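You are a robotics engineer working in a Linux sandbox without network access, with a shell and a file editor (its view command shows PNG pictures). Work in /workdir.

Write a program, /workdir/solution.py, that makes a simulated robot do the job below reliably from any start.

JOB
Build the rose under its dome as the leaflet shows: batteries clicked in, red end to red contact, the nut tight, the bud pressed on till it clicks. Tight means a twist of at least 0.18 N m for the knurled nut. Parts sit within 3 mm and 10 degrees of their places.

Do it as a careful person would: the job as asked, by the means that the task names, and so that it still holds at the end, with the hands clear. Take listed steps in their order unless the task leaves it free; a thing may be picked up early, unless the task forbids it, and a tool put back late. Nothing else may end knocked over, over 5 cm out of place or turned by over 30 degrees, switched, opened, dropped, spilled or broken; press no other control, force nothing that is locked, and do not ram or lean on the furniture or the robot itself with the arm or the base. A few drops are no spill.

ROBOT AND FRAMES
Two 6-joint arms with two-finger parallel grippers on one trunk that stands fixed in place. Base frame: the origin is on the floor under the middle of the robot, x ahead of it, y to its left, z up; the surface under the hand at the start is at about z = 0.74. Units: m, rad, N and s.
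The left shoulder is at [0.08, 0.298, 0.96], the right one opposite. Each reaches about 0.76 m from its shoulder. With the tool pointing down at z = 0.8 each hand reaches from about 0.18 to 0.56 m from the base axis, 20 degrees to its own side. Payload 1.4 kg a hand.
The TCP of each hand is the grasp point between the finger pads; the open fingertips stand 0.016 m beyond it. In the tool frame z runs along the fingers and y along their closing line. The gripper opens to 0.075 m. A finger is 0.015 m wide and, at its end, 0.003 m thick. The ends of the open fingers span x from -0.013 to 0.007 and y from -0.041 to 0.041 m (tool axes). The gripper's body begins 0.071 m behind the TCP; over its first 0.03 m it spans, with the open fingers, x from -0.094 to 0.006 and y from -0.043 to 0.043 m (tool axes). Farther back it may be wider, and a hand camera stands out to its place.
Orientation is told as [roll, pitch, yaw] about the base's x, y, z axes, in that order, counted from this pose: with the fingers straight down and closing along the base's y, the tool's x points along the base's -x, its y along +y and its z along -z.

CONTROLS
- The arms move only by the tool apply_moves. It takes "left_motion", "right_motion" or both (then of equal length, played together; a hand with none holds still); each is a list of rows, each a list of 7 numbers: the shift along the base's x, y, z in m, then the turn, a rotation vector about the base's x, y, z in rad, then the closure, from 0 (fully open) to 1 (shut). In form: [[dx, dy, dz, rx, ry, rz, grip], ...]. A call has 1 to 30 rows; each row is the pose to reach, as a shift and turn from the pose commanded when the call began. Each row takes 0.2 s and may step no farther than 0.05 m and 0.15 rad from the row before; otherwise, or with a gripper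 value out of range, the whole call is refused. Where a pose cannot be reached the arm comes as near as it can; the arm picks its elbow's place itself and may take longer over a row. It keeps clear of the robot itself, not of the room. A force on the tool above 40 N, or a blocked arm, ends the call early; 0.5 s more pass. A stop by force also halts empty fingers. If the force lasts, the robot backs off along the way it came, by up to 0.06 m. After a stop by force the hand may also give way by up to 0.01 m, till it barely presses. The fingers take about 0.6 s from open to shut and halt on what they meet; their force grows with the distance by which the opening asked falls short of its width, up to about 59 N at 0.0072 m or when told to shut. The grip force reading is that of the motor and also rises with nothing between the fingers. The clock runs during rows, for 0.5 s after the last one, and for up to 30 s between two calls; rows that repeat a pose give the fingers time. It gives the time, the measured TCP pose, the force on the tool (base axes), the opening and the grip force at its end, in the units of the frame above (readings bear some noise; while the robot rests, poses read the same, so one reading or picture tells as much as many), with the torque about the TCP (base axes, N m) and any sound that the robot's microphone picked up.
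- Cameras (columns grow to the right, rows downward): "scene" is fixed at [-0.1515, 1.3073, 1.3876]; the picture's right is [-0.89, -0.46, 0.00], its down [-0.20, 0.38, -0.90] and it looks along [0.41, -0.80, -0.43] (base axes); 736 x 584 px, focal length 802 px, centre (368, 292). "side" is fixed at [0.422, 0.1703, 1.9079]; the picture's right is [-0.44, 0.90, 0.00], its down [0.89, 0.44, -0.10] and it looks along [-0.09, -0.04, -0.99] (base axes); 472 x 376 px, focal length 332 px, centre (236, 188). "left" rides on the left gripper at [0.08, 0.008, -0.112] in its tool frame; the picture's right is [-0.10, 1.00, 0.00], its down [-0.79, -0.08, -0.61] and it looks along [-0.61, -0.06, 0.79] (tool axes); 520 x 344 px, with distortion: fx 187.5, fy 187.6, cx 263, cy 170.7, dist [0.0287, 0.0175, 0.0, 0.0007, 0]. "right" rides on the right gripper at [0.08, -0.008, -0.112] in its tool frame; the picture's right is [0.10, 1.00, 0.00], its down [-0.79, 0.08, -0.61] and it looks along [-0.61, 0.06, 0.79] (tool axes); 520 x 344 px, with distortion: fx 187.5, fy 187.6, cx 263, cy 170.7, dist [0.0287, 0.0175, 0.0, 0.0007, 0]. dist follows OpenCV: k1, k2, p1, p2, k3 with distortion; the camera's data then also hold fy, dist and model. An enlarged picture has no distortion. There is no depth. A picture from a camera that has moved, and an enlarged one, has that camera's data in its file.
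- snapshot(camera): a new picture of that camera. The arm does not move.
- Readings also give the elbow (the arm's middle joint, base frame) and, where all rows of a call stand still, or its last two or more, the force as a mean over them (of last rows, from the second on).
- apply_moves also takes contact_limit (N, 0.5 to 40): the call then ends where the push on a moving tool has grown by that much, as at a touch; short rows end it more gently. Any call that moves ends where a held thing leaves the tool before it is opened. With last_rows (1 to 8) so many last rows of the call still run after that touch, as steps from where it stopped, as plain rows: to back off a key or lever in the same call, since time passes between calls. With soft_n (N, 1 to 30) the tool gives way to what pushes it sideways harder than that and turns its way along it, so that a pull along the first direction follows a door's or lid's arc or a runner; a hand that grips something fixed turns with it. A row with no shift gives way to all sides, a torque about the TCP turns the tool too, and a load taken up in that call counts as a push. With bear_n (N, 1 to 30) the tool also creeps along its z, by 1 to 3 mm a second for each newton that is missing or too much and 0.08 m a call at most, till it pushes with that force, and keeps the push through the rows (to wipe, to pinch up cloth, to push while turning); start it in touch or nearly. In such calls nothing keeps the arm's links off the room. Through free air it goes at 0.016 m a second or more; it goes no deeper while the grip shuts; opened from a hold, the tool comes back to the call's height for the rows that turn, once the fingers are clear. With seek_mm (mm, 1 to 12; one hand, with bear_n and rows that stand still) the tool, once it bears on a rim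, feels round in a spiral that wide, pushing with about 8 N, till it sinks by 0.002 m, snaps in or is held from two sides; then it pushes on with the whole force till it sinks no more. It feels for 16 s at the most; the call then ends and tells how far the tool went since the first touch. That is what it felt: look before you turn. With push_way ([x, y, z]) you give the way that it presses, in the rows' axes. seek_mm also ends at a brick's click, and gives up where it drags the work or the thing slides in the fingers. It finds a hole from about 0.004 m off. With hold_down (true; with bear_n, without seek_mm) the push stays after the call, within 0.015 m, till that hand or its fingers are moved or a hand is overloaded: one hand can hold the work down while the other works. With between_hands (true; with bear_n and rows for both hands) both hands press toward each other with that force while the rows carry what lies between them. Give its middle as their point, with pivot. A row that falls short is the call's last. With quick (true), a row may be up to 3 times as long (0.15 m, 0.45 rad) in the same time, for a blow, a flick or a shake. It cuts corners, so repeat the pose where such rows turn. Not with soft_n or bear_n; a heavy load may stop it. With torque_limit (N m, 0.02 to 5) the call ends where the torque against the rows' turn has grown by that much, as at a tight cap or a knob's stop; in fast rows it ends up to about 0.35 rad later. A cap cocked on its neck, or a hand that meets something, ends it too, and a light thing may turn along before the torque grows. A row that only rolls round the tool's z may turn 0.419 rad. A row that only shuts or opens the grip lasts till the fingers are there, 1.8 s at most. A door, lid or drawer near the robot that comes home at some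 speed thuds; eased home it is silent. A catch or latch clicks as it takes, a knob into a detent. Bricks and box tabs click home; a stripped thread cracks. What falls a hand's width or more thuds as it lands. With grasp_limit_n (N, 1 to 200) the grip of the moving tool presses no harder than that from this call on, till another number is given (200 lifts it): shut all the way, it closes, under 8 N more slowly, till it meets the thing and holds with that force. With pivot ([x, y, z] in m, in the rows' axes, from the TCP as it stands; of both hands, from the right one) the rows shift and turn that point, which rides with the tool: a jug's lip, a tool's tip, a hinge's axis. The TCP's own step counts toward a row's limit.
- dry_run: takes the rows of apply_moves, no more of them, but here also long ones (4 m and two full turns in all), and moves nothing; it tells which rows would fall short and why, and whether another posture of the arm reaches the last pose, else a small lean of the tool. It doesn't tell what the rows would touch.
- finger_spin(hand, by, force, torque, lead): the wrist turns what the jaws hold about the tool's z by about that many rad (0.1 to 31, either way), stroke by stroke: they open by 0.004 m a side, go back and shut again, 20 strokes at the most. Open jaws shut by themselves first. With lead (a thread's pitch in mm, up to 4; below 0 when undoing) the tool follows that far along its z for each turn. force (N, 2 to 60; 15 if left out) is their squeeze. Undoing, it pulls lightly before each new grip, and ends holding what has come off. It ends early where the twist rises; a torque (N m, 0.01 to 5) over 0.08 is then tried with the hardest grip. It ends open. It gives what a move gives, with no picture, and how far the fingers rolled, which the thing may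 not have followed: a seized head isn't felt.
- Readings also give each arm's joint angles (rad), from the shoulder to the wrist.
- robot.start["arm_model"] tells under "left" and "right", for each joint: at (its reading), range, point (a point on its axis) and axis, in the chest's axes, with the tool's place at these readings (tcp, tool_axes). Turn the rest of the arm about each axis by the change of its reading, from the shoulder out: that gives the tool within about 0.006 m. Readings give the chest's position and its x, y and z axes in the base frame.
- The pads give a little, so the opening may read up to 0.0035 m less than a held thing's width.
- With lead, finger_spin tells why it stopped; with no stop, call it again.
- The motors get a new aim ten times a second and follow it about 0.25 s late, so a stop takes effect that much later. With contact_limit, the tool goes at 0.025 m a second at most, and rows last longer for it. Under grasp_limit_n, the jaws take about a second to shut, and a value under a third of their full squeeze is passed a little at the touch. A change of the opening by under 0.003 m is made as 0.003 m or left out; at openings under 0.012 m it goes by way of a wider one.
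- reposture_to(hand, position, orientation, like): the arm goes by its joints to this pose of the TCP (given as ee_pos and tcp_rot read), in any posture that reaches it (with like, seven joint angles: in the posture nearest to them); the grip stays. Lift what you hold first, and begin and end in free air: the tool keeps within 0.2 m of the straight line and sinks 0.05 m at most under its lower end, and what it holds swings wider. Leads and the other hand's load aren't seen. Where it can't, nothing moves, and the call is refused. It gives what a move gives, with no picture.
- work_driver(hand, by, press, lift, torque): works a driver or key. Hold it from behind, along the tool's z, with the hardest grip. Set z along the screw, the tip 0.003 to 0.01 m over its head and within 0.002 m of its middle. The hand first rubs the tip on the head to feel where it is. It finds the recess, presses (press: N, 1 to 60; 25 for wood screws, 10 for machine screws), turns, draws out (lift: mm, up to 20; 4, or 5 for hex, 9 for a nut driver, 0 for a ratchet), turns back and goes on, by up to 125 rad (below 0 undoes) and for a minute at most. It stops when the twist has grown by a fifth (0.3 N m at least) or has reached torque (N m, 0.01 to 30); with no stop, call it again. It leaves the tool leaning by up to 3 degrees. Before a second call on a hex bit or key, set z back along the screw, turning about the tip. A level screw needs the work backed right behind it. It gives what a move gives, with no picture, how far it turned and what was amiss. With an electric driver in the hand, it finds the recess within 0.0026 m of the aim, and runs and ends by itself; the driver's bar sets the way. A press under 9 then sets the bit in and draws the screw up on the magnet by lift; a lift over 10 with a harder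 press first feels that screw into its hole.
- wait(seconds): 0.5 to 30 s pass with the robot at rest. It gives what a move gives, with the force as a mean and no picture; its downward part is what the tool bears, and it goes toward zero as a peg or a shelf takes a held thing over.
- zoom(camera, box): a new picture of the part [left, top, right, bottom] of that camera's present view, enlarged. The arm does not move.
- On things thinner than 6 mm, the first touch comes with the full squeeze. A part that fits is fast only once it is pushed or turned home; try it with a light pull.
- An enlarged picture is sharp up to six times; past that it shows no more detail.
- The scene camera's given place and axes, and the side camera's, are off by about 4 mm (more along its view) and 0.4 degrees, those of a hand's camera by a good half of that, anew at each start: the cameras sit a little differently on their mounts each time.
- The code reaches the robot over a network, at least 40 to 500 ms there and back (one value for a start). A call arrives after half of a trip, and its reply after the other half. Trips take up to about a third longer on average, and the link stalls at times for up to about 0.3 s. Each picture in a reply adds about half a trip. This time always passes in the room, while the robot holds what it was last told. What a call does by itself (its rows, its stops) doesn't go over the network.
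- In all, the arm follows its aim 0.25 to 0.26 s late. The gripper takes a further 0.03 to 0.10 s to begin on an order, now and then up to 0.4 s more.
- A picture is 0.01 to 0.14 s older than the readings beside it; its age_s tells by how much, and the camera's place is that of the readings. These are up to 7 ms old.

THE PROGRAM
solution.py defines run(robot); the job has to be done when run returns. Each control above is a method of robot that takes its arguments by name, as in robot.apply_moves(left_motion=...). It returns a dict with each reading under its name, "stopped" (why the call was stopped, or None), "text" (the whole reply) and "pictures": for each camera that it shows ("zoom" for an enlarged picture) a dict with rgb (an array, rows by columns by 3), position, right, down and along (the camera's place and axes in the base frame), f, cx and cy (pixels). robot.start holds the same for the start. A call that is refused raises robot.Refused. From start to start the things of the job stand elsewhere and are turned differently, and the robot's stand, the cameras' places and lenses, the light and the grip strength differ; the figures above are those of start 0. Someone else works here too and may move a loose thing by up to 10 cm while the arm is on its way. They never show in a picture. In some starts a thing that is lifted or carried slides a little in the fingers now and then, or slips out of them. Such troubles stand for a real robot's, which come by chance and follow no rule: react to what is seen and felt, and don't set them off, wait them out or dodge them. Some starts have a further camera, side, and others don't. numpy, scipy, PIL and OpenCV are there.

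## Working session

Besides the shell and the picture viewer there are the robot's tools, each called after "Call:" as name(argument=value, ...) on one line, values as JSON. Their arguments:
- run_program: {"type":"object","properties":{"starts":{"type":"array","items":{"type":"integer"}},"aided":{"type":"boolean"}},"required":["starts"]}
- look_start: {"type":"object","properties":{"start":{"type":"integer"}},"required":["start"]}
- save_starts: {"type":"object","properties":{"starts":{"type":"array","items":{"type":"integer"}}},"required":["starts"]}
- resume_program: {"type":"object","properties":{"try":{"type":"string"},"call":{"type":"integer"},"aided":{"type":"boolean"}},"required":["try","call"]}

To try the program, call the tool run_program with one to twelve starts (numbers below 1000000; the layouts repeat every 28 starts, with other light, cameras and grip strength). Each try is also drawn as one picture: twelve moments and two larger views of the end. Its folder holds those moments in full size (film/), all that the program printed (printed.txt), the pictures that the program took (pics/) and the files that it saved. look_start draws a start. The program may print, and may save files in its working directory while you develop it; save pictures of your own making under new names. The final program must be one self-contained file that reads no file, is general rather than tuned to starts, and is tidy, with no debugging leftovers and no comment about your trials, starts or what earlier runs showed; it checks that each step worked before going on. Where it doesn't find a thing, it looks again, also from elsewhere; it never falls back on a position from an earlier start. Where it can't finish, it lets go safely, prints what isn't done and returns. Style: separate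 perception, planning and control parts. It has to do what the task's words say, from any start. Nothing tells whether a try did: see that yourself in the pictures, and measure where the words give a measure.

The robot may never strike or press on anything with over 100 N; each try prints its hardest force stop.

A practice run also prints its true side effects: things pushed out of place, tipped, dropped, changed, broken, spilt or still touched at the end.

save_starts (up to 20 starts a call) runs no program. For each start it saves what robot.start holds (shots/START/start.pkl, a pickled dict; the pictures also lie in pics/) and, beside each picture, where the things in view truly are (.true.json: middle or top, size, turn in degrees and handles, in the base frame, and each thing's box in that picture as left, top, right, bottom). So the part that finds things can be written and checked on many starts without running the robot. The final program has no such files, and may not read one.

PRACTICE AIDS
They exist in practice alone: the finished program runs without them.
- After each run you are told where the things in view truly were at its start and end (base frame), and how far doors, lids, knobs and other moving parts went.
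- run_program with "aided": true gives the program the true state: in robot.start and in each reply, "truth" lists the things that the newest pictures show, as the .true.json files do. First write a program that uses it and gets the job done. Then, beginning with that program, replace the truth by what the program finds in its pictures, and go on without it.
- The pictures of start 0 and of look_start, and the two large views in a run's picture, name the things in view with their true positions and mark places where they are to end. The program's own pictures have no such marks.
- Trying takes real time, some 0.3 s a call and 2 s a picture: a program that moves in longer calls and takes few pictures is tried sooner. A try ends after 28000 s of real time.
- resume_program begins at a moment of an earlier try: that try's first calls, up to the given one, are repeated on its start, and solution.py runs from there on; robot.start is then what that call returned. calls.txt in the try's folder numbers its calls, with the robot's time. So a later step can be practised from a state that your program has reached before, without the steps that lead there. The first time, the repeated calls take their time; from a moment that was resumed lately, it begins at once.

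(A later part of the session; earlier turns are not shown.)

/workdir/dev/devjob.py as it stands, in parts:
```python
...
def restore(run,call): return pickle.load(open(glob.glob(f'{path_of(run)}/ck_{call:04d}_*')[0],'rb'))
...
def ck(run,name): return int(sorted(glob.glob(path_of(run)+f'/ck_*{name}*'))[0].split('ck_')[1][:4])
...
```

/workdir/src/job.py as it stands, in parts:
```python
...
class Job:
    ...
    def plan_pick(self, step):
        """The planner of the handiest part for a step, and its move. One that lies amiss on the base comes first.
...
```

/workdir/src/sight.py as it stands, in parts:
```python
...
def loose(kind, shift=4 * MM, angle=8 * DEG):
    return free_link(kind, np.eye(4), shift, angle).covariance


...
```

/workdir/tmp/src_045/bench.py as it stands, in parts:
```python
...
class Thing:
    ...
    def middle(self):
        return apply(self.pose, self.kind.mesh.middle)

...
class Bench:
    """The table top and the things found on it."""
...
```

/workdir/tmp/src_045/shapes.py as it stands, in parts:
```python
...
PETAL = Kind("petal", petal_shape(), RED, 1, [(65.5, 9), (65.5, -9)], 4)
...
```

Call:
run_program(starts=[90,118,146,174,97,103])

```text
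start 90: the program crashed; ended at 87 s after 102 calls; force stops 0; side effects: none; picture: runs/049_start90/film.png
truly, at the start (base frame, m): dome base middle [0.482, -0.109, 0.767], turned -82.0 degrees; battery cover middle [0.343, -0.411, 0.747], turned -113.0 degrees; rose stem middle [0.484, 0.027, 0.799], turned -85.0 degrees; rose leaf middle [0.286, 0.209, 0.745], turned 109.0 degrees; rose leaf middle [0.356, 0.324, 0.745], turned -21.0 degrees; rose leaf middle [0.274, 0.017, 0.745], turned 73.0 degrees; rose calyx middle [0.359, 0.218, 0.761], turned 84.0 degrees; outer petal middle [0.769, 0.154, 0.744], turned -177.0 degrees; outer petal middle [0.727, 0.262, 0.744], turned -156.0 degrees; outer petal middle [0.75, 0.027, 0.744], turned 132.0 degrees; outer petal middle [0.535, -0.205, 0.744], turned -59.0 degrees; large petal ring middle [0.596, 0.051, 0.76], turned 103.0 degrees; small petal ring middle [0.569, 0.326, 0.757], turned 41.0 degrees; clear dome middle [0.497, -0.452, 0.831], turned 178.0 degrees; battery middle [0.338, -0.136, 0.747], turned 22.0 degrees; battery middle [0.511, -0.348, 0.747], turned 48.0 degrees
truly, at the end (base frame, m): dome base middle [0.482, -0.109, 0.767], turned -82.0 degrees; battery cover middle [0.343, -0.411, 0.747], turned -113.0 degrees; rose stem middle [0.484, 0.027, 0.799], turned -85.0 degrees; rose leaf middle [0.286, 0.209, 0.745], turned 109.0 degrees; rose leaf middle [0.356, 0.324, 0.745], turned -21.0 degrees; rose leaf middle [0.274, 0.017, 0.745], turned 73.0 degrees; rose calyx middle [0.359, 0.218, 0.761], turned 84.0 degrees; outer petal middle [0.769, 0.154, 0.744], turned -177.0 degrees; outer petal middle [0.727, 0.262, 0.744], turned -156.0 degrees; outer petal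 middle [0.75, 0.027, 0.744], turned 132.0 degrees; outer petal middle [0.535, -0.205, 0.744], turned -59.0 degrees; large petal ring middle [0.596, 0.051, 0.76], turned 103.0 degrees; small petal ring middle [0.569, 0.326, 0.757], turned 41.0 degrees; clear dome middle [0.497, -0.452, 0.831], turned 178.0 degrees; battery middle [0.338, -0.136, 0.747], turned 22.0 degrees; battery middle [0.511, -0.348, 0.747], turned 48.0 degrees
Traceback (most recent call last):
  File "solution.py", line 13, in run
    if not any(map(J.hands.load,HANDS)): J.pick_up(step)
                                         ~~~~~~~~~^^^^^^
  File "/workdir/src/job.py", line 105, in pick_up
    planner, move = self.plan_pick(step)
                    ~~~~~~~~~~~~~~^^^^^^
  File "/workdir/src/job.py", line 96, in plan_pick
    if (move := ways[(rank + len(planner.thing.failures) // 2) % len(ways)](planner, planner.thing.pose))]
                ~~~~~~~~~~~~~~~~~~~~~~~~~~~~~~~~~~~~~~~~~~~~~~~~~~~~~~~~~~~^^^^^^^^^^^^^^^^^^^^^^^^^^^^^
  File "/workdir/src/planner.py", line 368, in make_do
    return next((move for move, most in moves if move and move.cost < most), None)
  File "/workdir/src/planner.py", line 368, in <genexpr>
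    return next((move for move, most in moves if move and move.cost < most), None)
                                        ^^^^^
  File "/workdir/src/planner.py", line 367, in <genexpr>
    moves = ((way(part), most) for way, most in ((self.snatch, POOR_SNATCH), (self.drag, POOR_DRAG)))
              ~~~^^^^^^
  File "/workdir/src/planner.py", line 316, in snatch
    grasps = snatches(self.kind, part, self.attitudes(hand, part, 700))
                                       ~~~~~~~~~~~~~~^^^^^^^^^^^^^^^^^
  File "/workdir/src/planner.py", line 309, in attitudes
    cramped = self.obstacles[hand].room(moved(tools, padded(PALM, 20 * MM, 0)), 0.02) < 0.014
              ~~~~~~~~~~~~~~~~~~~~~~~~~^^^^^^^^^^^^^^^^^^^^^^^^^^^^^^^^^^^^^^^^^^^^^^
  File "/workdir/src/collision.py", line 69, in room
    distances = self.tree.query(balls[..., :3], distance_upper_bound=within + balls[..., 3].max())[0]
                                                                              ~~~~~~~~~~~~~~~~~^^
ValueError: zero-size array to reduction operation maximum which has no identity

start 118: the program crashed; ended at 126 s after 102 calls; force stops 0; side effects: none; picture: runs/049_start118/film.png
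truly, at the start (base frame, m): dome base middle [0.482, -0.108, 0.767], turned -82.0 degrees; battery cover middle [0.343, -0.411, 0.747], turned -113.0 degrees; rose stem middle [0.484, 0.027, 0.799], turned -85.0 degrees; rose leaf middle [0.286, 0.209, 0.745], turned 109.0 degrees; rose leaf middle [0.356, 0.324, 0.745], turned -21.0 degrees; rose leaf middle [0.274, 0.017, 0.745], turned 73.0 degrees; rose calyx middle [0.359, 0.218, 0.761], turned 84.0 degrees; outer petal middle [0.769, 0.155, 0.744], turned -177.0 degrees; outer petal middle [0.727, 0.262, 0.744], turned -156.0 degrees; outer petal middle [0.75, 0.027, 0.744], turned 132.0 degrees; outer petal middle [0.536, -0.205, 0.744], turned -59.0 degrees; large petal ring middle [0.596, 0.051, 0.76], turned 103.0 degrees; small petal ring middle [0.569, 0.326, 0.757], turned 41.0 degrees; clear dome middle [0.497, -0.452, 0.831], turned 178.0 degrees; battery middle [0.338, -0.136, 0.747], turned 22.0 degrees; battery middle [0.512, -0.348, 0.747], turned 48.0 degrees
truly, at the end (base frame, m): dome base middle [0.482, -0.108, 0.767], turned -82.0 degrees; battery cover middle [0.343, -0.411, 0.747], turned -113.0 degrees; rose stem middle [0.484, 0.027, 0.799], turned -85.0 degrees; rose leaf middle [0.286, 0.209, 0.745], turned 109.0 degrees; rose leaf middle [0.356, 0.324, 0.745], turned -21.0 degrees; rose leaf middle [0.274, 0.017, 0.745], turned 73.0 degrees; rose calyx middle [0.359, 0.218, 0.761], turned 84.0 degrees; outer petal middle [0.769, 0.155, 0.744], turned -177.0 degrees; outer petal middle [0.727, 0.262, 0.744], turned -156.0 degrees; outer petal middle [0.75, 0.027, 0.744], turned 132.0 degrees; outer petal middle [0.536, -0.205, 0.744], turned -59.0 degrees; large petal ring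 middle [0.596, 0.051, 0.76], turned 103.0 degrees; small petal ring middle [0.569, 0.326, 0.757], turned 41.0 degrees; clear dome middle [0.497, -0.452, 0.831], turned 178.0 degrees; battery middle [0.338, -0.136, 0.747], turned 22.0 degrees; battery middle [0.512, -0.348, 0.747], turned 48.0 degrees
Traceback (most recent call last):
  File "solution.py", line 13, in run
    if not any(map(J.hands.load,HANDS)): J.pick_up(step)
                                         ~~~~~~~~~^^^^^^
  File "/workdir/src/job.py", line 105, in pick_up
    planner, move = self.plan_pick(step)
                    ~~~~~~~~~~~~~~^^^^^^
  File "/workdir/src/job.py", line 96, in plan_pick
    if (move := ways[(rank + len(planner.thing.failures) // 2) % len(ways)](planner, planner.thing.pose))]
                ~~~~~~~~~~~~~~~~~~~~~~~~~~~~~~~~~~~~~~~~~~~~~~~~~~~~~~~~~~~^^^^^^^^^^^^^^^^^^^^^^^^^^^^^
  File "/workdir/src/planner.py", line 368, in make_do
    return next((move for move, most in moves if move and move.cost < most), None)
  File "/workdir/src/planner.py", line 368, in <genexpr>
    return next((move for move, most in moves if move and move.cost < most), None)
                                        ^^^^^
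  File "/workdir/src/planner.py", line 367, in <genexpr>
    moves = ((way(part), most) for way, most in ((self.snatch, POOR_SNATCH), (self.drag, POOR_DRAG)))
              ~~~^^^^^^
  File "/workdir/src/planner.py", line 316, in snatch
    grasps = snatches(self.kind, part, self.attitudes(hand, part, 700))
                                       ~~~~~~~~~~~~~~^^^^^^^^^^^^^^^^^
  File "/workdir/src/planner.py", line 309, in attitudes
    cramped = self.obstacles[hand].room(moved(tools, padded(PALM, 20 * MM, 0)), 0.02) < 0.014
              ~~~~~~~~~~~~~~~~~~~~~~~~~^^^^^^^^^^^^^^^^^^^^^^^^^^^^^^^^^^^^^^^^^^^^^^
  File "/workdir/src/collision.py", line 69, in room
    distances = self.tree.query(balls[..., :3], distance_upper_bound=within + balls[..., 3].max())[0]
                                                                              ~~~~~~~~~~~~~~~~~^^
ValueError: zero-size array to reduction operation maximum which has no identity

start 146: the program crashed; ended at 82 s after 102 calls; force stops 0; side effects: none; picture: runs/049_start146/film.png
truly, at the start (base frame, m): dome base middle [0.482, -0.109, 0.767], turned -82.0 degrees; battery cover middle [0.343, -0.411, 0.747], turned -113.0 degrees; rose stem middle [0.484, 0.027, 0.799], turned -85.0 degrees; rose leaf middle [0.286, 0.209, 0.745], turned 109.0 degrees; rose leaf middle [0.356, 0.324, 0.745], turned -21.0 degrees; rose leaf middle [0.274, 0.017, 0.745], turned 73.0 degrees; rose calyx middle [0.359, 0.218, 0.761], turned 84.0 degrees; outer petal middle [0.769, 0.154, 0.744], turned -177.0 degrees; outer petal middle [0.727, 0.262, 0.744], turned -156.0 degrees; outer petal middle [0.75, 0.027, 0.744], turned 132.0 degrees; outer petal middle [0.535, -0.205, 0.744], turned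 -59.0 degrees; large petal ring middle [0.596, 0.051, 0.76], turned 103.0 degrees; small petal ring middle [0.569, 0.326, 0.757], turned 41.0 degrees; clear dome middle [0.497, -0.452, 0.831], turned 178.0 degrees; battery middle [0.338, -0.136, 0.747], turned 22.0 degrees; battery middle [0.511, -0.348, 0.747], turned 48.0 degrees
truly, at the end (base frame, m): dome base middle [0.482, -0.109, 0.767], turned -82.0 degrees; battery cover middle [0.343, -0.411, 0.747], turned -113.0 degrees; rose stem middle [0.484, 0.027, 0.799], turned -85.0 degrees; rose leaf middle [0.286, 0.209, 0.745], turned 109.0 degrees; rose leaf middle [0.356, 0.324, 0.745], turned -21.0 degrees; rose leaf middle [0.274, 0.017, 0.745], turned 73.0 degrees; rose calyx middle [0.359, 0.218, 0.761], turned 84.0 degrees; outer petal middle [0.769, 0.154, 0.744], turned -177.0 degrees; outer petal middle [0.727, 0.262, 0.744], turned -156.0 degrees; outer petal middle [0.75, 0.027, 0.744], turned 132.0 degrees; outer petal middle [0.535, -0.205, 0.744], turned -59.0 degrees; large petal ring middle [0.596, 0.051, 0.76], turned 103.0 degrees; small petal ring middle [0.569, 0.326, 0.757], turned 41.0 degrees; clear dome middle [0.497, -0.452, 0.831], turned 178.0 degrees; battery middle [0.338, -0.136, 0.747], turned 22.0 degrees; battery middle [0.511, -0.348, 0.747], turned 48.0 degrees
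Traceback (most recent call last):
  File "solution.py", line 13, in run
    if not any(map(J.hands.load,HANDS)): J.pick_up(step)
                                         ~~~~~~~~~^^^^^^
  File "/workdir/src/job.py", line 105, in pick_up
    planner, move = self.plan_pick(step)
                    ~~~~~~~~~~~~~~^^^^^^
  File "/workdir/src/job.py", line 96, in plan_pick
    if (move := ways[(rank + len(planner.thing.failures) // 2) % len(ways)](planner, planner.thing.pose))]
                ~~~~~~~~~~~~~~~~~~~~~~~~~~~~~~~~~~~~~~~~~~~~~~~~~~~~~~~~~~~^^^^^^^^^^^^^^^^^^^^^^^^^^^^^
  File "/workdir/src/planner.py", line 368, in make_do
    return next((move for move, most in moves if move and move.cost < most), None)
  File "/workdir/src/planner.py", line 368, in <genexpr>
    return next((move for move, most in moves if move and move.cost < most), None)
                                        ^^^^^
  File "/workdir/src/planner.py", line 367, in <genexpr>
    moves = ((way(part), most) for way, most in ((self.snatch, POOR_SNATCH), (self.drag, POOR_DRAG)))
              ~~~^^^^^^
  File "/workdir/src/planner.py", line 316, in snatch
    grasps = snatches(self.kind, part, self.attitudes(hand, part, 700))
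                                       ~~~~~~~~~~~~~~^^^^^^^^^^^^^^^^^
  File "/workdir/src/planner.py", line 309, in attitudes
    cramped = self.obstacles[hand].room(moved(tools, padded(PALM, 20 * MM, 0)), 0.02) < 0.014
              ~~~~~~~~~~~~~~~~~~~~~~~~~^^^^^^^^^^^^^^^^^^^^^^^^^^^^^^^^^^^^^^^^^^^^^^
  File "/workdir/src/collision.py", line 69, in room
    distances = self.tree.query(balls[..., :3], distance_upper_bound=within + balls[..., 3].max())[0]
                                                                              ~~~~~~~~~~~~~~~~~^^
ValueError: zero-size array to reduction operation maximum which has no identity

start 174: the program crashed; ended at 96 s after 101 calls; force stops 0; side effects: none; picture: runs/049_start174/film.png
truly, at the start (base frame, m): dome base middle [0.482, -0.109, 0.767], turned -82.0 degrees; battery cover middle [0.343, -0.411, 0.747], turned -113.0 degrees; rose stem middle [0.484, 0.027, 0.799], turned -85.0 degrees; rose leaf middle [0.286, 0.209, 0.745], turned 109.0 degrees; rose leaf middle [0.356, 0.324, 0.745], turned -21.0 degrees; rose leaf middle [0.274, 0.017, 0.745], turned 73.0 degrees; rose calyx middle [0.359, 0.218, 0.761], turned 84.0 degrees; outer petal middle [0.769, 0.154, 0.744], turned -177.0 degrees; outer petal middle [0.727, 0.262, 0.744], turned -156.0 degrees; outer petal middle [0.75, 0.027, 0.744], turned 132.0 degrees; outer petal middle [0.535, -0.205, 0.744], turned -59.0 degrees; large petal ring middle [0.596, 0.051, 0.76], turned 103.0 degrees; small petal ring middle [0.569, 0.326, 0.757], turned 41.0 degrees; clear dome middle [0.497, -0.452, 0.831], turned 178.0 degrees; battery middle [0.338, -0.136, 0.747], turned 22.0 degrees; battery middle [0.511, -0.348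, 0.747], turned 48.0 degrees
truly, at the end (base frame, m): dome base middle [0.482, -0.109, 0.767], turned -82.0 degrees; battery cover middle [0.343, -0.411, 0.747], turned -113.0 degrees; rose stem middle [0.484, 0.027, 0.799], turned -85.0 degrees; rose leaf middle [0.286, 0.209, 0.745], turned 109.0 degrees; rose leaf middle [0.356, 0.324, 0.745], turned -21.0 degrees; rose leaf middle [0.274, 0.017, 0.745], turned 73.0 degrees; rose calyx middle [0.359, 0.218, 0.761], turned 84.0 degrees; outer petal middle [0.769, 0.154, 0.744], turned -177.0 degrees; outer petal middle [0.727, 0.262, 0.744], turned -156.0 degrees; outer petal middle [0.75, 0.027, 0.744], turned 132.0 degrees; outer petal middle [0.535, -0.205, 0.744], turned -59.0 degrees; large petal ring middle [0.596, 0.051, 0.76], turned 103.0 degrees; small petal ring middle [0.569, 0.326, 0.757], turned 41.0 degrees; clear dome middle [0.497, -0.452, 0.831], turned 178.0 degrees; battery middle [0.338, -0.136, 0.747], turned 22.0 degrees; battery middle [0.511, -0.348, 0.747], turned 48.0 degrees
Traceback (most recent call last):
  File "solution.py", line 13, in run
    if not any(map(J.hands.load,HANDS)): J.pick_up(step)
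                                         ~~~~~~~~~^^^^^^
  File "/workdir/src/job.py", line 105, in pick_up
    planner, move = self.plan_pick(step)
                    ~~~~~~~~~~~~~~^^^^^^
  File "/workdir/src/job.py", line 96, in plan_pick
    if (move := ways[(rank + len(planner.thing.failures) // 2) % len(ways)](planner, planner.thing.pose))]
                ~~~~~~~~~~~~~~~~~~~~~~~~~~~~~~~~~~~~~~~~~~~~~~~~~~~~~~~~~~~^^^^^^^^^^^^^^^^^^^^^^^^^^^^^
  File "/workdir/src/planner.py", line 368, in make_do
    return next((move for move, most in moves if move and move.cost < most), None)
  File "/workdir/src/planner.py", line 368, in <genexpr>
    return next((move for move, most in moves if move and move.cost < most), None)
                                        ^^^^^
  File "/workdir/src/planner.py", line 367, in <genexpr>
    moves = ((way(part), most) for way, most in ((self.snatch, POOR_SNATCH), (self.drag, POOR_DRAG)))
              ~~~^^^^^^
  File "/workdir/src/planner.py", line 316, in snatch
    grasps = snatches(self.kind, part, self.attitudes(hand, part, 700))
                                       ~~~~~~~~~~~~~~^^^^^^^^^^^^^^^^^
  File "/workdir/src/planner.py", line 309, in attitudes
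    cramped = self.obstacles[hand].room(moved(tools, padded(PALM, 20 * MM, 0)), 0.02) < 0.014
              ~~~~~~~~~~~~~~~~~~~~~~~~~^^^^^^^^^^^^^^^^^^^^^^^^^^^^^^^^^^^^^^^^^^^^^^
  File "/workdir/src/collision.py", line 69, in room
    distances = self.tree.query(balls[..., :3], distance_upper_bound=within + balls[..., 3].max())[0]
                                                                              ~~~~~~~~~~~~~~~~~^^
ValueError: zero-size array to reduction operation maximum which has no identity

start 97: the program crashed; ended at 114 s after 120 calls; force stops 0; side effects: none; picture: runs/049_start97/film.png
truly, at the start (base frame, m): dome base middle [0.476, -0.084, 0.767], turned -90.0 degrees; battery cover middle [0.347, -0.423, 0.747], turned 16.0 degrees; rose stem middle [0.488, 0.035, 0.799], turned -90.0 degrees; rose leaf middle [0.338, 0.344, 0.745], turned 71.0 degrees; rose leaf middle [0.341, -0.118, 0.745], turned -32.0 degrees; rose leaf middle [0.269, 0.025, 0.745], turned -96.0 degrees; rose calyx middle [0.28, 0.179, 0.75], turned 37.0 degrees; outer petal middle [0.619, 0.083, 0.744], turned -1.0 degrees; outer petal middle [0.763, 0.192, 0.744], turned 131.0 degrees; outer petal middle [0.598, 0.225, 0.744], turned 71.0 degrees; outer petal middle [0.52, 0.314, 0.744], turned 88.0 degrees; large petal ring middle [0.633, 0.166, 0.76], turned -116.0 degrees; small petal ring middle [0.444, 0.147, 0.757], turned 16.0 degrees; clear dome middle [0.558, -0.465, 0.831], turned 141.0 degrees; battery middle [0.591, -0.312, 0.747], turned -85.0 degrees; battery middle [0.477, -0.217, 0.747], turned -2.0 degrees
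truly, at the end (base frame, m): dome base middle [0.476, -0.084, 0.767], turned -90.0 degrees; battery cover middle [0.347, -0.423, 0.747], turned 16.0 degrees; rose stem middle [0.488, 0.035, 0.799], turned -90.0 degrees; rose leaf middle [0.338, 0.344, 0.745], turned 71.0 degrees; rose leaf middle [0.341, -0.118, 0.745], turned -32.0 degrees; rose leaf middle [0.269, 0.025, 0.745], turned -96.0 degrees; rose calyx middle [0.28, 0.179, 0.75], turned 37.0 degrees; outer petal middle [0.313, -0.186, 0.744], turned -68.0 degrees; outer petal middle [0.763, 0.192, 0.744], turned 131.0 degrees; outer petal middle [0.598, 0.225, 0.744], turned 71.0 degrees; outer petal middle [0.52, 0.314, 0.744], turned 88.0 degrees; large petal ring middle [0.633, 0.166, 0.76], turned -116.0 degrees; small petal ring middle [0.444, 0.147, 0.757], turned 16.0 degrees; clear dome middle [0.558, -0.465, 0.831], turned 141.0 degrees; battery middle [0.591, -0.312, 0.747], turned -85.0 degrees; battery middle [0.477, -0.217, 0.747], turned -2.0 degrees
got petal [0.621 0.086 0.778] t=104
Traceback (most recent call last):
  File "solution.py", line 13, in run
    if not any(map(J.hands.load,HANDS)): J.pick_up(step)
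                                         ~~~~~~~~~^^^^^^
  File "/workdir/src/job.py", line 105, in pick_up
    planner, move = self.plan_pick(step)
                    ~~~~~~~~~~~~~~^^^^^^
  File "/workdir/src/job.py", line 96, in plan_pick
    if (move := ways[(rank + len(planner.thing.failures) // 2) % len(ways)](planner, planner.thing.pose))]
                ~~~~~~~~~~~~~~~~~~~~~~~~~~~~~~~~~~~~~~~~~~~~~~~~~~~~~~~~~~~^^^^^^^^^^^^^^^^^^^^^^^^^^^^^
  File "/workdir/src/planner.py", line 368, in make_do
    return next((move for move, most in moves if move and move.cost < most), None)
  File "/workdir/src/planner.py", line 368, in <genexpr>
    return next((move for move, most in moves if move and move.cost < most), None)
                                        ^^^^^
  File "/workdir/src/planner.py", line 367, in <genexpr>
    moves = ((way(part), most) for way, most in ((self.snatch, POOR_SNATCH), (self.drag, POOR_DRAG)))
              ~~~^^^^^^
  File "/workdir/src/planner.py", line 316, in snatch
    grasps = snatches(self.kind, part, self.attitudes(hand, part, 700))
                                       ~~~~~~~~~~~~~~^^^^^^^^^^^^^^^^^
  File "/workdir/src/planner.py", line 309, in attitudes
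    cramped = self.obstacles[hand].room(moved(tools, padded(PALM, 20 * MM, 0)), 0.02) < 0.014
              ~~~~~~~~~~~~~~~~~~~~~~~~~^^^^^^^^^^^^^^^^^^^^^^^^^^^^^^^^^^^^^^^^^^^^^^
  File "/workdir/src/collision.py", line 69, in room
    distances = self.tree.query(balls[..., :3], distance_upper_bound=within + balls[..., 3].max())[0]
                                                                              ~~~~~~~~~~~~~~~~~^^
ValueError: zero-size array to reduction operation maximum which has no identity

start 103: the program crashed; ended at 90 s after 103 calls; force stops 0; side effects: none; picture: runs/049_start103/film.png
truly, at the start (base frame, m): dome base middle [0.461, -0.204, 0.767], turned -93.0 degrees; battery cover middle [0.374, -0.516, 0.747], turned 12.0 degrees; rose stem middle [0.485, -0.081, 0.799], turned -85.0 degrees; rose leaf middle [0.285, -0.147, 0.745], turned -168.0 degrees; rose leaf middle [0.433, 0.073, 0.749], turned 93.0 degrees; rose leaf middle [0.621, -0.053, 0.745], turned -95.0 degrees; rose calyx middle [0.644, 0.198, 0.75], turned -21.0 degrees; outer petal middle [0.71, 0.027, 0.744], turned 172.0 degrees; outer petal middle [0.704, 0.144, 0.744], turned -98.0 degrees; outer petal middle [0.567, 0.186, 0.744], turned 120.0 degrees; outer petal middle [0.516, -0.28, 0.744], turned -100.0 degrees; large petal ring middle [0.49, 0.112, 0.776], turned 101.0 degrees; small petal ring middle [0.509, 0.222, 0.757], turned 167.0 degrees; clear dome middle [0.571, -0.512, 0.831], turned 16.0 degrees; battery middle [0.617, -0.192, 0.747], turned 55.0 degrees; battery middle [0.458, -0.394, 0.747], turned -35.0 degrees
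truly, at the end (base frame, m): dome base middle [0.461, -0.204, 0.767], turned -93.0 degrees; battery cover middle [0.374, -0.516, 0.747], turned 12.0 degrees; rose stem middle [0.485, -0.081, 0.799], turned -85.0 degrees; rose leaf middle [0.285, -0.147, 0.745], turned -168.0 degrees; rose leaf middle [0.433, 0.073, 0.749], turned 93.0 degrees; rose leaf middle [0.621, -0.053, 0.745], turned -95.0 degrees; rose calyx middle [0.644, 0.198, 0.75], turned -21.0 degrees; outer petal middle [0.71, 0.027, 0.744], turned 172.0 degrees; outer petal middle [0.704, 0.144, 0.744], turned -98.0 degrees; outer petal middle [0.567, 0.186, 0.744], turned 120.0 degrees; outer petal middle [0.516, -0.28, 0.744], turned -100.0 degrees; large petal ring middle [0.49, 0.112, 0.776], turned 101.0 degrees; small petal ring middle [0.509, 0.222, 0.757], turned 167.0 degrees; clear dome middle [0.566, -0.439, 0.831], turned 18.0 degrees; battery middle [0.617, -0.192, 0.747], turned 55.0 degrees; battery middle [0.458, -0.394, 0.747], turned -35.0 degrees
Traceback (most recent call last):
  File "solution.py", line 13, in run
    if not any(map(J.hands.load,HANDS)): J.pick_up(step)
                                         ~~~~~~~~~^^^^^^
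  File "/workdir/src/job.py", line 105, in pick_up
    planner, move = self.plan_pick(step)
                    ~~~~~~~~~~~~~~^^^^^^
  File "/workdir/src/job.py", line 96, in plan_pick
    if (move := ways[(rank + len(planner.thing.failures) // 2) % len(ways)](planner, planner.thing.pose))]
                ~~~~~~~~~~~~~~~~~~~~~~~~~~~~~~~~~~~~~~~~~~~~~~~~~~~~~~~~~~~^^^^^^^^^^^^^^^^^^^^^^^^^^^^^
  File "/workdir/src/planner.py", line 368, in make_do
    return next((move for move, most in moves if move and move.cost < most), None)
  File "/workdir/src/planner.py", line 368, in <genexpr>
    return next((move for move, most in moves if move and move.cost < most), None)
                                        ^^^^^
  File "/workdir/src/planner.py", line 367, in <genexpr>
    moves = ((way(part), most) for way, most in ((self.snatch, POOR_SNATCH), (self.drag, POOR_DRAG)))
              ~~~^^^^^^
  File "/workdir/src/planner.py", line 316, in snatch
    grasps = snatches(self.kind, part, self.attitudes(hand, part, 700))
                                       ~~~~~~~~~~~~~~^^^^^^^^^^^^^^^^^
  File "/workdir/src/planner.py", line 309, in attitudes
    cramped = self.obstacles[hand].room(moved(tools, padded(PALM, 20 * MM, 0)), 0.02) < 0.014
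              ~~~~~~~~~~~~~~~~~~~~~~~~~^^^^^^^^^^^^^^^^^^^^^^^^^^^^^^^^^^^^^^^^^^^^^^
  File "/workdir/src/collision.py", line 69, in room
    distances = self.tree.query(balls[..., :3], distance_upper_bound=within + balls[..., 3].max())[0]
                                                                              ~~~~~~~~~~~~~~~~~^^
ValueError: zero-size array to reduction operation maximum which has no identity
```

```bash
cd /workdir && sed -i 's/distance_upper_bound=within + balls\[..., 3\].max())/distance_upper_bound=within + balls[..., 3].max(initial=0))/' src/collision.py && cd dev && cat > t13.py <<'E'
from devjob import *
import time
for run in sys.argv[1:]:
    J=restore(run,ck(run,'start')); step=[s for s in STEPS if s.name=='front petal'][0]
    for p in list(J.bench.loose(PETAL)):
        if p.middle[0]<.7: continue
        plain=Bench.loose; J.bench.loose=lambda kind:[t for t in plain(J.bench,kind) if kind is not PETAL or t is p]
        t=time.time()
        try: pl,m=J.plan_pick(step); print(run,p.middle.round(3),pl.kind.name,m.hand,round(m.cost,1),round(m.grasp.width*1e3),m.shift,'%.0fs'%(time.time()-t))
        except Trouble as e: print(run,p.middle.round(3),e,'%.0fs'%(time.time()-t))
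        del J.bench.loose
E
export OMP_NUM_THREADS=1; timeout 500 python3 t13.py 049_start90 049_start118 049_start97 & timeout 500 python3 t13.py 049_start146 049_start174 049_start103; wait
```

```text
049_start90 [0.726 0.265 0.744] petal left 0.9 45 None 3s
049_start90 [0.768 0.157 0.744] petal left 0.4 0 [-0.0554  0.023   0.    ] 4s
049_start90 [0.749 0.029 0.745] petal left 0.9 0 [0.   0.02 0.  ] 11s
049_start118 [0.728 0.253 0.744] petal left 1.0 45 None 1s
049_start118 [0.769 0.145 0.744] petal left 0.4 0 [-0.06  0.    0.  ] 5s
049_start118 [0.751 0.017 0.745] petal left 0.9 0 [0.   0.02 0.  ] 11s
049_start97 [0.765 0.194 0.745] petal left 0.3 0 [-0.06  0.    0.  ] 6s
049_start146 [0.723 0.266 0.744] petal left 1.0 45 None 3s
049_start146 [0.763 0.157 0.744] petal left 0.4 0 [-0.0554  0.023   0.    ] 4s
049_start146 [0.746 0.029 0.744] large ring left 0.3 53 None 23s
049_start174 [0.725 0.263 0.744] petal left 1.0 45 None 1s
049_start174 [0.766 0.155 0.744] petal left 0.4 0 [-0.0554  0.023   0.    ] 5s
049_start174 [0.748 0.026 0.745] large ring left 0.3 53 None 20s
049_start103 [0.701 0.145 0.744] petal left 1.1 2 None 1s
049_start103 [0.708 0.027 0.744] petal left 1.4 2 None 2s
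```

Call:
run_program(starts=[90,118,146,174,97,103])

```text
start 90: the program ran to its end; ended at 604 s after 306 calls; force stops 0; side effects: none; picture: runs/050_start90/film.png
truly, at the start (base frame, m): dome base middle [0.482, -0.109, 0.767], turned -82.0 degrees; battery cover middle [0.343, -0.411, 0.747], turned -113.0 degrees; rose stem middle [0.484, 0.027, 0.799], turned -85.0 degrees; rose leaf middle [0.286, 0.209, 0.745], turned 109.0 degrees; rose leaf middle [0.356, 0.324, 0.745], turned -21.0 degrees; rose leaf middle [0.274, 0.017, 0.745], turned 73.0 degrees; rose calyx middle [0.359, 0.218, 0.761], turned 84.0 degrees; outer petal middle [0.769, 0.154, 0.744], turned -177.0 degrees; outer petal middle [0.727, 0.262, 0.744], turned -156.0 degrees; outer petal middle [0.75, 0.027, 0.744], turned 132.0 degrees; outer petal middle [0.535, -0.205, 0.744], turned -59.0 degrees; large petal ring middle [0.596, 0.051, 0.76], turned 103.0 degrees; small petal ring middle [0.569, 0.326, 0.757], turned 41.0 degrees; clear dome middle [0.497, -0.452, 0.831], turned 178.0 degrees; battery middle [0.338, -0.136, 0.747], turned 22.0 degrees; battery middle [0.511, -0.348, 0.747], turned 48.0 degrees
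truly, at the end (base frame, m): dome base middle [0.482, -0.109, 0.767], turned -82.0 degrees; battery cover middle [0.343, -0.411, 0.747], turned -113.0 degrees; rose stem middle [0.484, 0.027, 0.799], turned -85.0 degrees; rose leaf middle [0.286, 0.209, 0.745], turned 109.0 degrees; rose leaf middle [0.356, 0.324, 0.745], turned -21.0 degrees; rose leaf middle [0.274, 0.017, 0.745], turned 73.0 degrees; rose calyx middle [0.359, 0.218, 0.761], turned 84.0 degrees; outer petal middle [0.821, 0.15, 0.744], turned -175.0 degrees; outer petal middle [0.332, -0.064, 0.744], turned 63.0 degrees; outer petal middle [0.374, -0.187, 0.744], turned 35.0 degrees; outer petal middle [0.535, -0.205, 0.744], turned -59.0 degrees; large petal ring middle [0.304, -0.201, 0.76], turned -4.0 degrees; small petal ring middle [0.569, 0.326, 0.757], turned 41.0 degrees; clear dome middle [0.497, -0.452, 0.831], turned 178.0 degrees; battery middle [0.338, -0.136, 0.747], turned 22.0 degrees; battery middle [0.511, -0.348, 0.747], turned 48.0 degrees
the petal is not where it was
got petal [0.714 0.267 0.777] t=227
got large ring [0.594 0.054 0.794] t=280
got petal [0.744 0.035 0.781] t=339
the petal cannot be picked up
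the petal cannot be picked up
the petal cannot be picked up
the petal cannot be picked up
the petal cannot be picked up
the petal cannot be picked up
the petal cannot be picked up
the petal cannot be picked up
left far: [array([0.821, 0.152, 0.743])]

start 118: the program ran to its end; ended at 342 s after 165 calls; force stops 0; side effects: none; picture: runs/050_start118/film.png
truly, at the start (base frame, m): dome base middle [0.482, -0.108, 0.767], turned -82.0 degrees; battery cover middle [0.343, -0.411, 0.747], turned -113.0 degrees; rose stem middle [0.484, 0.027, 0.799], turned -85.0 degrees; rose leaf middle [0.286, 0.209, 0.745], turned 109.0 degrees; rose leaf middle [0.356, 0.324, 0.745], turned -21.0 degrees; rose leaf middle [0.274, 0.017, 0.745], turned 73.0 degrees; rose calyx middle [0.359, 0.218, 0.761], turned 84.0 degrees; outer petal middle [0.769, 0.155, 0.744], turned -177.0 degrees; outer petal middle [0.727, 0.262, 0.744], turned -156.0 degrees; outer petal middle [0.75, 0.027, 0.744], turned 132.0 degrees; outer petal middle [0.536, -0.205, 0.744], turned -59.0 degrees; large petal ring middle [0.596, 0.051, 0.76], turned 103.0 degrees; small petal ring middle [0.569, 0.326, 0.757], turned 41.0 degrees; clear dome middle [0.497, -0.452, 0.831], turned 178.0 degrees; battery middle [0.338, -0.136, 0.747], turned 22.0 degrees; battery middle [0.512, -0.348, 0.747], turned 48.0 degrees
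truly, at the end (base frame, m): dome base middle [0.482, -0.108, 0.767], turned -82.0 degrees; battery cover middle [0.343, -0.411, 0.747], turned -113.0 degrees; rose stem middle [0.484, 0.027, 0.799], turned -85.0 degrees; rose leaf middle [0.286, 0.209, 0.745], turned 109.0 degrees; rose leaf middle [0.356, 0.324, 0.745], turned -21.0 degrees; rose leaf middle [0.274, 0.017, 0.745], turned 73.0 degrees; rose calyx middle [0.359, 0.218, 0.761], turned 84.0 degrees; outer petal middle [0.375, -0.055, 0.744], turned 151.0 degrees; outer petal middle [0.448, 0.333, 0.744], turned -156.0 degrees; outer petal middle [0.587, -0.162, 0.744], turned -165.0 degrees; outer petal middle [0.536, -0.205, 0.744], turned -59.0 degrees; large petal ring middle [0.596, 0.051, 0.76], turned 103.0 degrees; small petal ring middle [0.569, 0.326, 0.757], turned 41.0 degrees; clear dome middle [0.497, -0.452, 0.831], turned 178.0 degrees; battery middle [0.338, -0.136, 0.747], turned 22.0 degrees; battery middle [0.512, -0.348, 0.747], turned 48.0 degrees
got petal [0.722 0.164 0.779] t=194
got petal [0.726 0.255 0.777] t=266
got petal [0.72  0.035 0.777] t=330
left far: []

start 146: the program ran to its end; ended at 421 s after 227 calls; force stops 0; side effects: none; picture: runs/050_start146/film.png
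truly, at the start (base frame, m): dome base middle [0.482, -0.109, 0.767], turned -82.0 degrees; battery cover middle [0.343, -0.411, 0.747], turned -113.0 degrees; rose stem middle [0.484, 0.027, 0.799], turned -85.0 degrees; rose leaf middle [0.286, 0.209, 0.745], turned 109.0 degrees; rose leaf middle [0.356, 0.324, 0.745], turned -21.0 degrees; rose leaf middle [0.274, 0.017, 0.745], turned 73.0 degrees; rose calyx middle [0.359, 0.218, 0.761], turned 84.0 degrees; outer petal middle [0.769, 0.154, 0.744], turned -177.0 degrees; outer petal middle [0.727, 0.262, 0.744], turned -156.0 degrees; outer petal middle [0.75, 0.027, 0.744], turned 132.0 degrees; outer petal middle [0.535, -0.205, 0.744], turned -59.0 degrees; large petal ring middle [0.596, 0.051, 0.76], turned 103.0 degrees; small petal ring middle [0.569, 0.326, 0.757], turned 41.0 degrees; clear dome middle [0.497, -0.452, 0.831], turned 178.0 degrees; battery middle [0.338, -0.136, 0.747], turned 22.0 degrees; battery middle [0.511, -0.348, 0.747], turned 48.0 degrees
truly, at the end (base frame, m): dome base middle [0.482, -0.109, 0.767], turned -82.0 degrees; battery cover middle [0.343, -0.411, 0.747], turned -113.0 degrees; rose stem middle [0.484, 0.027, 0.799], turned -85.0 degrees; rose leaf middle [0.286, 0.209, 0.745], turned 109.0 degrees; rose leaf middle [0.356, 0.324, 0.745], turned -21.0 degrees; rose leaf middle [0.274, 0.017, 0.745], turned 73.0 degrees; rose calyx middle [0.359, 0.218, 0.761], turned 84.0 degrees; outer petal middle [0.452, 0.335, 0.744], turned -164.0 degrees; outer petal middle [0.322, -0.07, 0.744], turned 106.0 degrees; outer petal middle [0.381, -0.055, 0.744], turned 162.0 degrees; outer petal middle [0.535, -0.205, 0.744], turned -59.0 degrees; large petal ring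 middle [0.293, -0.115, 0.76], turned -25.0 degrees; small petal ring middle [0.569, 0.326, 0.757], turned 41.0 degrees; clear dome middle [0.497, -0.452, 0.831], turned 178.0 degrees; battery middle [0.338, -0.136, 0.747], turned 22.0 degrees; battery middle [0.511, -0.348, 0.747], turned 48.0 degrees
got petal [0.72  0.172 0.778] t=148
got petal [0.724 0.266 0.778] t=185
got large ring [0.588 0.057 0.794] t=238
the fingers missed the petal
the petal is not where it was
got petal [0.656 0.105 0.778] t=412
left far: []

start 174: the program ran to its end; ended at 358 s after 188 calls; force stops 0; side effects: none; picture: runs/050_start174/film.png
truly, at the start (base frame, m): dome base middle [0.482, -0.109, 0.767], turned -82.0 degrees; battery cover middle [0.343, -0.411, 0.747], turned -113.0 degrees; rose stem middle [0.484, 0.027, 0.799], turned -85.0 degrees; rose leaf middle [0.286, 0.209, 0.745], turned 109.0 degrees; rose leaf middle [0.356, 0.324, 0.745], turned -21.0 degrees; rose leaf middle [0.274, 0.017, 0.745], turned 73.0 degrees; rose calyx middle [0.359, 0.218, 0.761], turned 84.0 degrees; outer petal middle [0.769, 0.154, 0.744], turned -177.0 degrees; outer petal middle [0.727, 0.262, 0.744], turned -156.0 degrees; outer petal middle [0.75, 0.027, 0.744], turned 132.0 degrees; outer petal middle [0.535, -0.205, 0.744], turned -59.0 degrees; large petal ring middle [0.596, 0.051, 0.76], turned 103.0 degrees; small petal ring middle [0.569, 0.326, 0.757], turned 41.0 degrees; clear dome middle [0.497, -0.452, 0.831], turned 178.0 degrees; battery middle [0.338, -0.136, 0.747], turned 22.0 degrees; battery middle [0.511, -0.348, 0.747], turned 48.0 degrees
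truly, at the end (base frame, m): dome base middle [0.482, -0.109, 0.767], turned -82.0 degrees; battery cover middle [0.343, -0.411, 0.747], turned -113.0 degrees; rose stem middle [0.484, 0.027, 0.799], turned -85.0 degrees; rose leaf middle [0.286, 0.209, 0.745], turned 109.0 degrees; rose leaf middle [0.356, 0.324, 0.745], turned -21.0 degrees; rose leaf middle [0.274, 0.017, 0.745], turned 73.0 degrees; rose calyx middle [0.359, 0.218, 0.761], turned 84.0 degrees; outer petal middle [0.45, 0.339, 0.744], turned 167.0 degrees; outer petal middle [0.32, -0.2, 0.744], turned 114.0 degrees; outer petal middle [0.557, -0.289, 0.744], turned 115.0 degrees; outer petal middle [0.535, -0.205, 0.744], turned -59.0 degrees; large petal ring middle [0.33, -0.07, 0.76], turned 71.0 degrees; small petal ring middle [0.569, 0.326, 0.757], turned 41.0 degrees; clear dome middle [0.497, -0.452, 0.831], turned 178.0 degrees; battery middle [0.338, -0.136, 0.747], turned 22.0 degrees; battery middle [0.511, -0.348, 0.747], turned 48.0 degrees
got petal [0.719 0.171 0.781] t=165
got petal [0.723 0.263 0.775] t=205
got large ring [0.594 0.052 0.795] t=259
got petal [0.698 0.045 0.779] t=349
left far: []

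start 97: the program ran to its end; ended at 156 s after 138 calls; force stops 0; side effects: none; picture: runs/050_start97/film.png
truly, at the start (base frame, m): dome base middle [0.476, -0.084, 0.767], turned -90.0 degrees; battery cover middle [0.347, -0.423, 0.747], turned 16.0 degrees; rose stem middle [0.488, 0.035, 0.799], turned -90.0 degrees; rose leaf middle [0.338, 0.344, 0.745], turned 71.0 degrees; rose leaf middle [0.341, -0.118, 0.745], turned -32.0 degrees; rose leaf middle [0.269, 0.025, 0.745], turned -96.0 degrees; rose calyx middle [0.28, 0.179, 0.75], turned 37.0 degrees; outer petal middle [0.619, 0.083, 0.744], turned -1.0 degrees; outer petal middle [0.763, 0.192, 0.744], turned 131.0 degrees; outer petal middle [0.598, 0.225, 0.744], turned 71.0 degrees; outer petal middle [0.52, 0.314, 0.744], turned 88.0 degrees; large petal ring middle [0.633, 0.166, 0.76], turned -116.0 degrees; small petal ring middle [0.444, 0.147, 0.757], turned 16.0 degrees; clear dome middle [0.558, -0.465, 0.831], turned 141.0 degrees; battery middle [0.591, -0.312, 0.747], turned -85.0 degrees; battery middle [0.477, -0.217, 0.747], turned -2.0 degrees
truly, at the end (base frame, m): dome base middle [0.476, -0.084, 0.767], turned -90.0 degrees; battery cover middle [0.347, -0.423, 0.747], turned 16.0 degrees; rose stem middle [0.488, 0.035, 0.799], turned -90.0 degrees; rose leaf middle [0.338, 0.344, 0.745], turned 71.0 degrees; rose leaf middle [0.341, -0.118, 0.745], turned -32.0 degrees; rose leaf middle [0.269, 0.025, 0.745], turned -96.0 degrees; rose calyx middle [0.28, 0.179, 0.75], turned 37.0 degrees; outer petal middle [0.431, 0.341, 0.744], turned 80.0 degrees; outer petal middle [0.34, -0.047, 0.744], turned 119.0 degrees; outer petal middle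 [0.598, 0.225, 0.744], turned 71.0 degrees; outer petal middle [0.52, 0.314, 0.744], turned 88.0 degrees; large petal ring middle [0.633, 0.166, 0.76], turned -116.0 degrees; small petal ring middle [0.444, 0.147, 0.757], turned 16.0 degrees; clear dome middle [0.558, -0.465, 0.831], turned 141.0 degrees; battery middle [0.591, -0.312, 0.747], turned -85.0 degrees; battery middle [0.477, -0.217, 0.747], turned -2.0 degrees
got petal [0.621 0.083 0.775] t=101
got petal [0.742 0.213 0.777] t=146
left far: []

start 103: the program ran to its end; ended at 168 s after 138 calls; force stops 0; side effects: none; picture: runs/050_start103/film.png
truly, at the start (base frame, m): dome base middle [0.461, -0.204, 0.767], turned -93.0 degrees; battery cover middle [0.374, -0.516, 0.747], turned 12.0 degrees; rose stem middle [0.485, -0.081, 0.799], turned -85.0 degrees; rose leaf middle [0.285, -0.147, 0.745], turned -168.0 degrees; rose leaf middle [0.433, 0.073, 0.749], turned 93.0 degrees; rose leaf middle [0.621, -0.053, 0.745], turned -95.0 degrees; rose calyx middle [0.644, 0.198, 0.75], turned -21.0 degrees; outer petal middle [0.71, 0.027, 0.744], turned 172.0 degrees; outer petal middle [0.704, 0.144, 0.744], turned -98.0 degrees; outer petal middle [0.567, 0.186, 0.744], turned 120.0 degrees; outer petal middle [0.516, -0.28, 0.744], turned -100.0 degrees; large petal ring middle [0.49, 0.112, 0.776], turned 101.0 degrees; small petal ring middle [0.509, 0.222, 0.757], turned 167.0 degrees; clear dome middle [0.571, -0.512, 0.831], turned 16.0 degrees; battery middle [0.617, -0.192, 0.747], turned 55.0 degrees; battery middle [0.458, -0.394, 0.747], turned -35.0 degrees
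truly, at the end (base frame, m): dome base middle [0.461, -0.204, 0.767], turned -93.0 degrees; battery cover middle [0.374, -0.516, 0.747], turned 12.0 degrees; rose stem middle [0.485, -0.081, 0.799], turned -85.0 degrees; rose leaf middle [0.285, -0.147, 0.745], turned -168.0 degrees; rose leaf middle [0.433, 0.073, 0.749], turned 93.0 degrees; rose leaf middle [0.621, -0.053, 0.745], turned -95.0 degrees; rose calyx middle [0.644, 0.198, 0.75], turned -21.0 degrees; outer petal middle [0.321, 0.312, 0.744], turned 129.0 degrees; outer petal middle [0.616, 0.106, 0.744], turned -81.0 degrees; outer petal middle [0.567, 0.186, 0.744], turned 120.0 degrees; outer petal middle [0.516, -0.28, 0.744], turned -100.0 degrees; large petal ring middle [0.49, 0.112, 0.776], turned 101.0 degrees; small petal ring middle [0.509, 0.222, 0.757], turned 167.0 degrees; clear dome middle [0.571, -0.512, 0.831], turned 16.0 degrees; battery middle [0.617, -0.192, 0.747], turned 55.0 degrees; battery middle [0.458, -0.394, 0.747], turned -35.0 degrees
the petal is not where it was
got petal [0.704 0.022 0.768] t=158
left far: []
```

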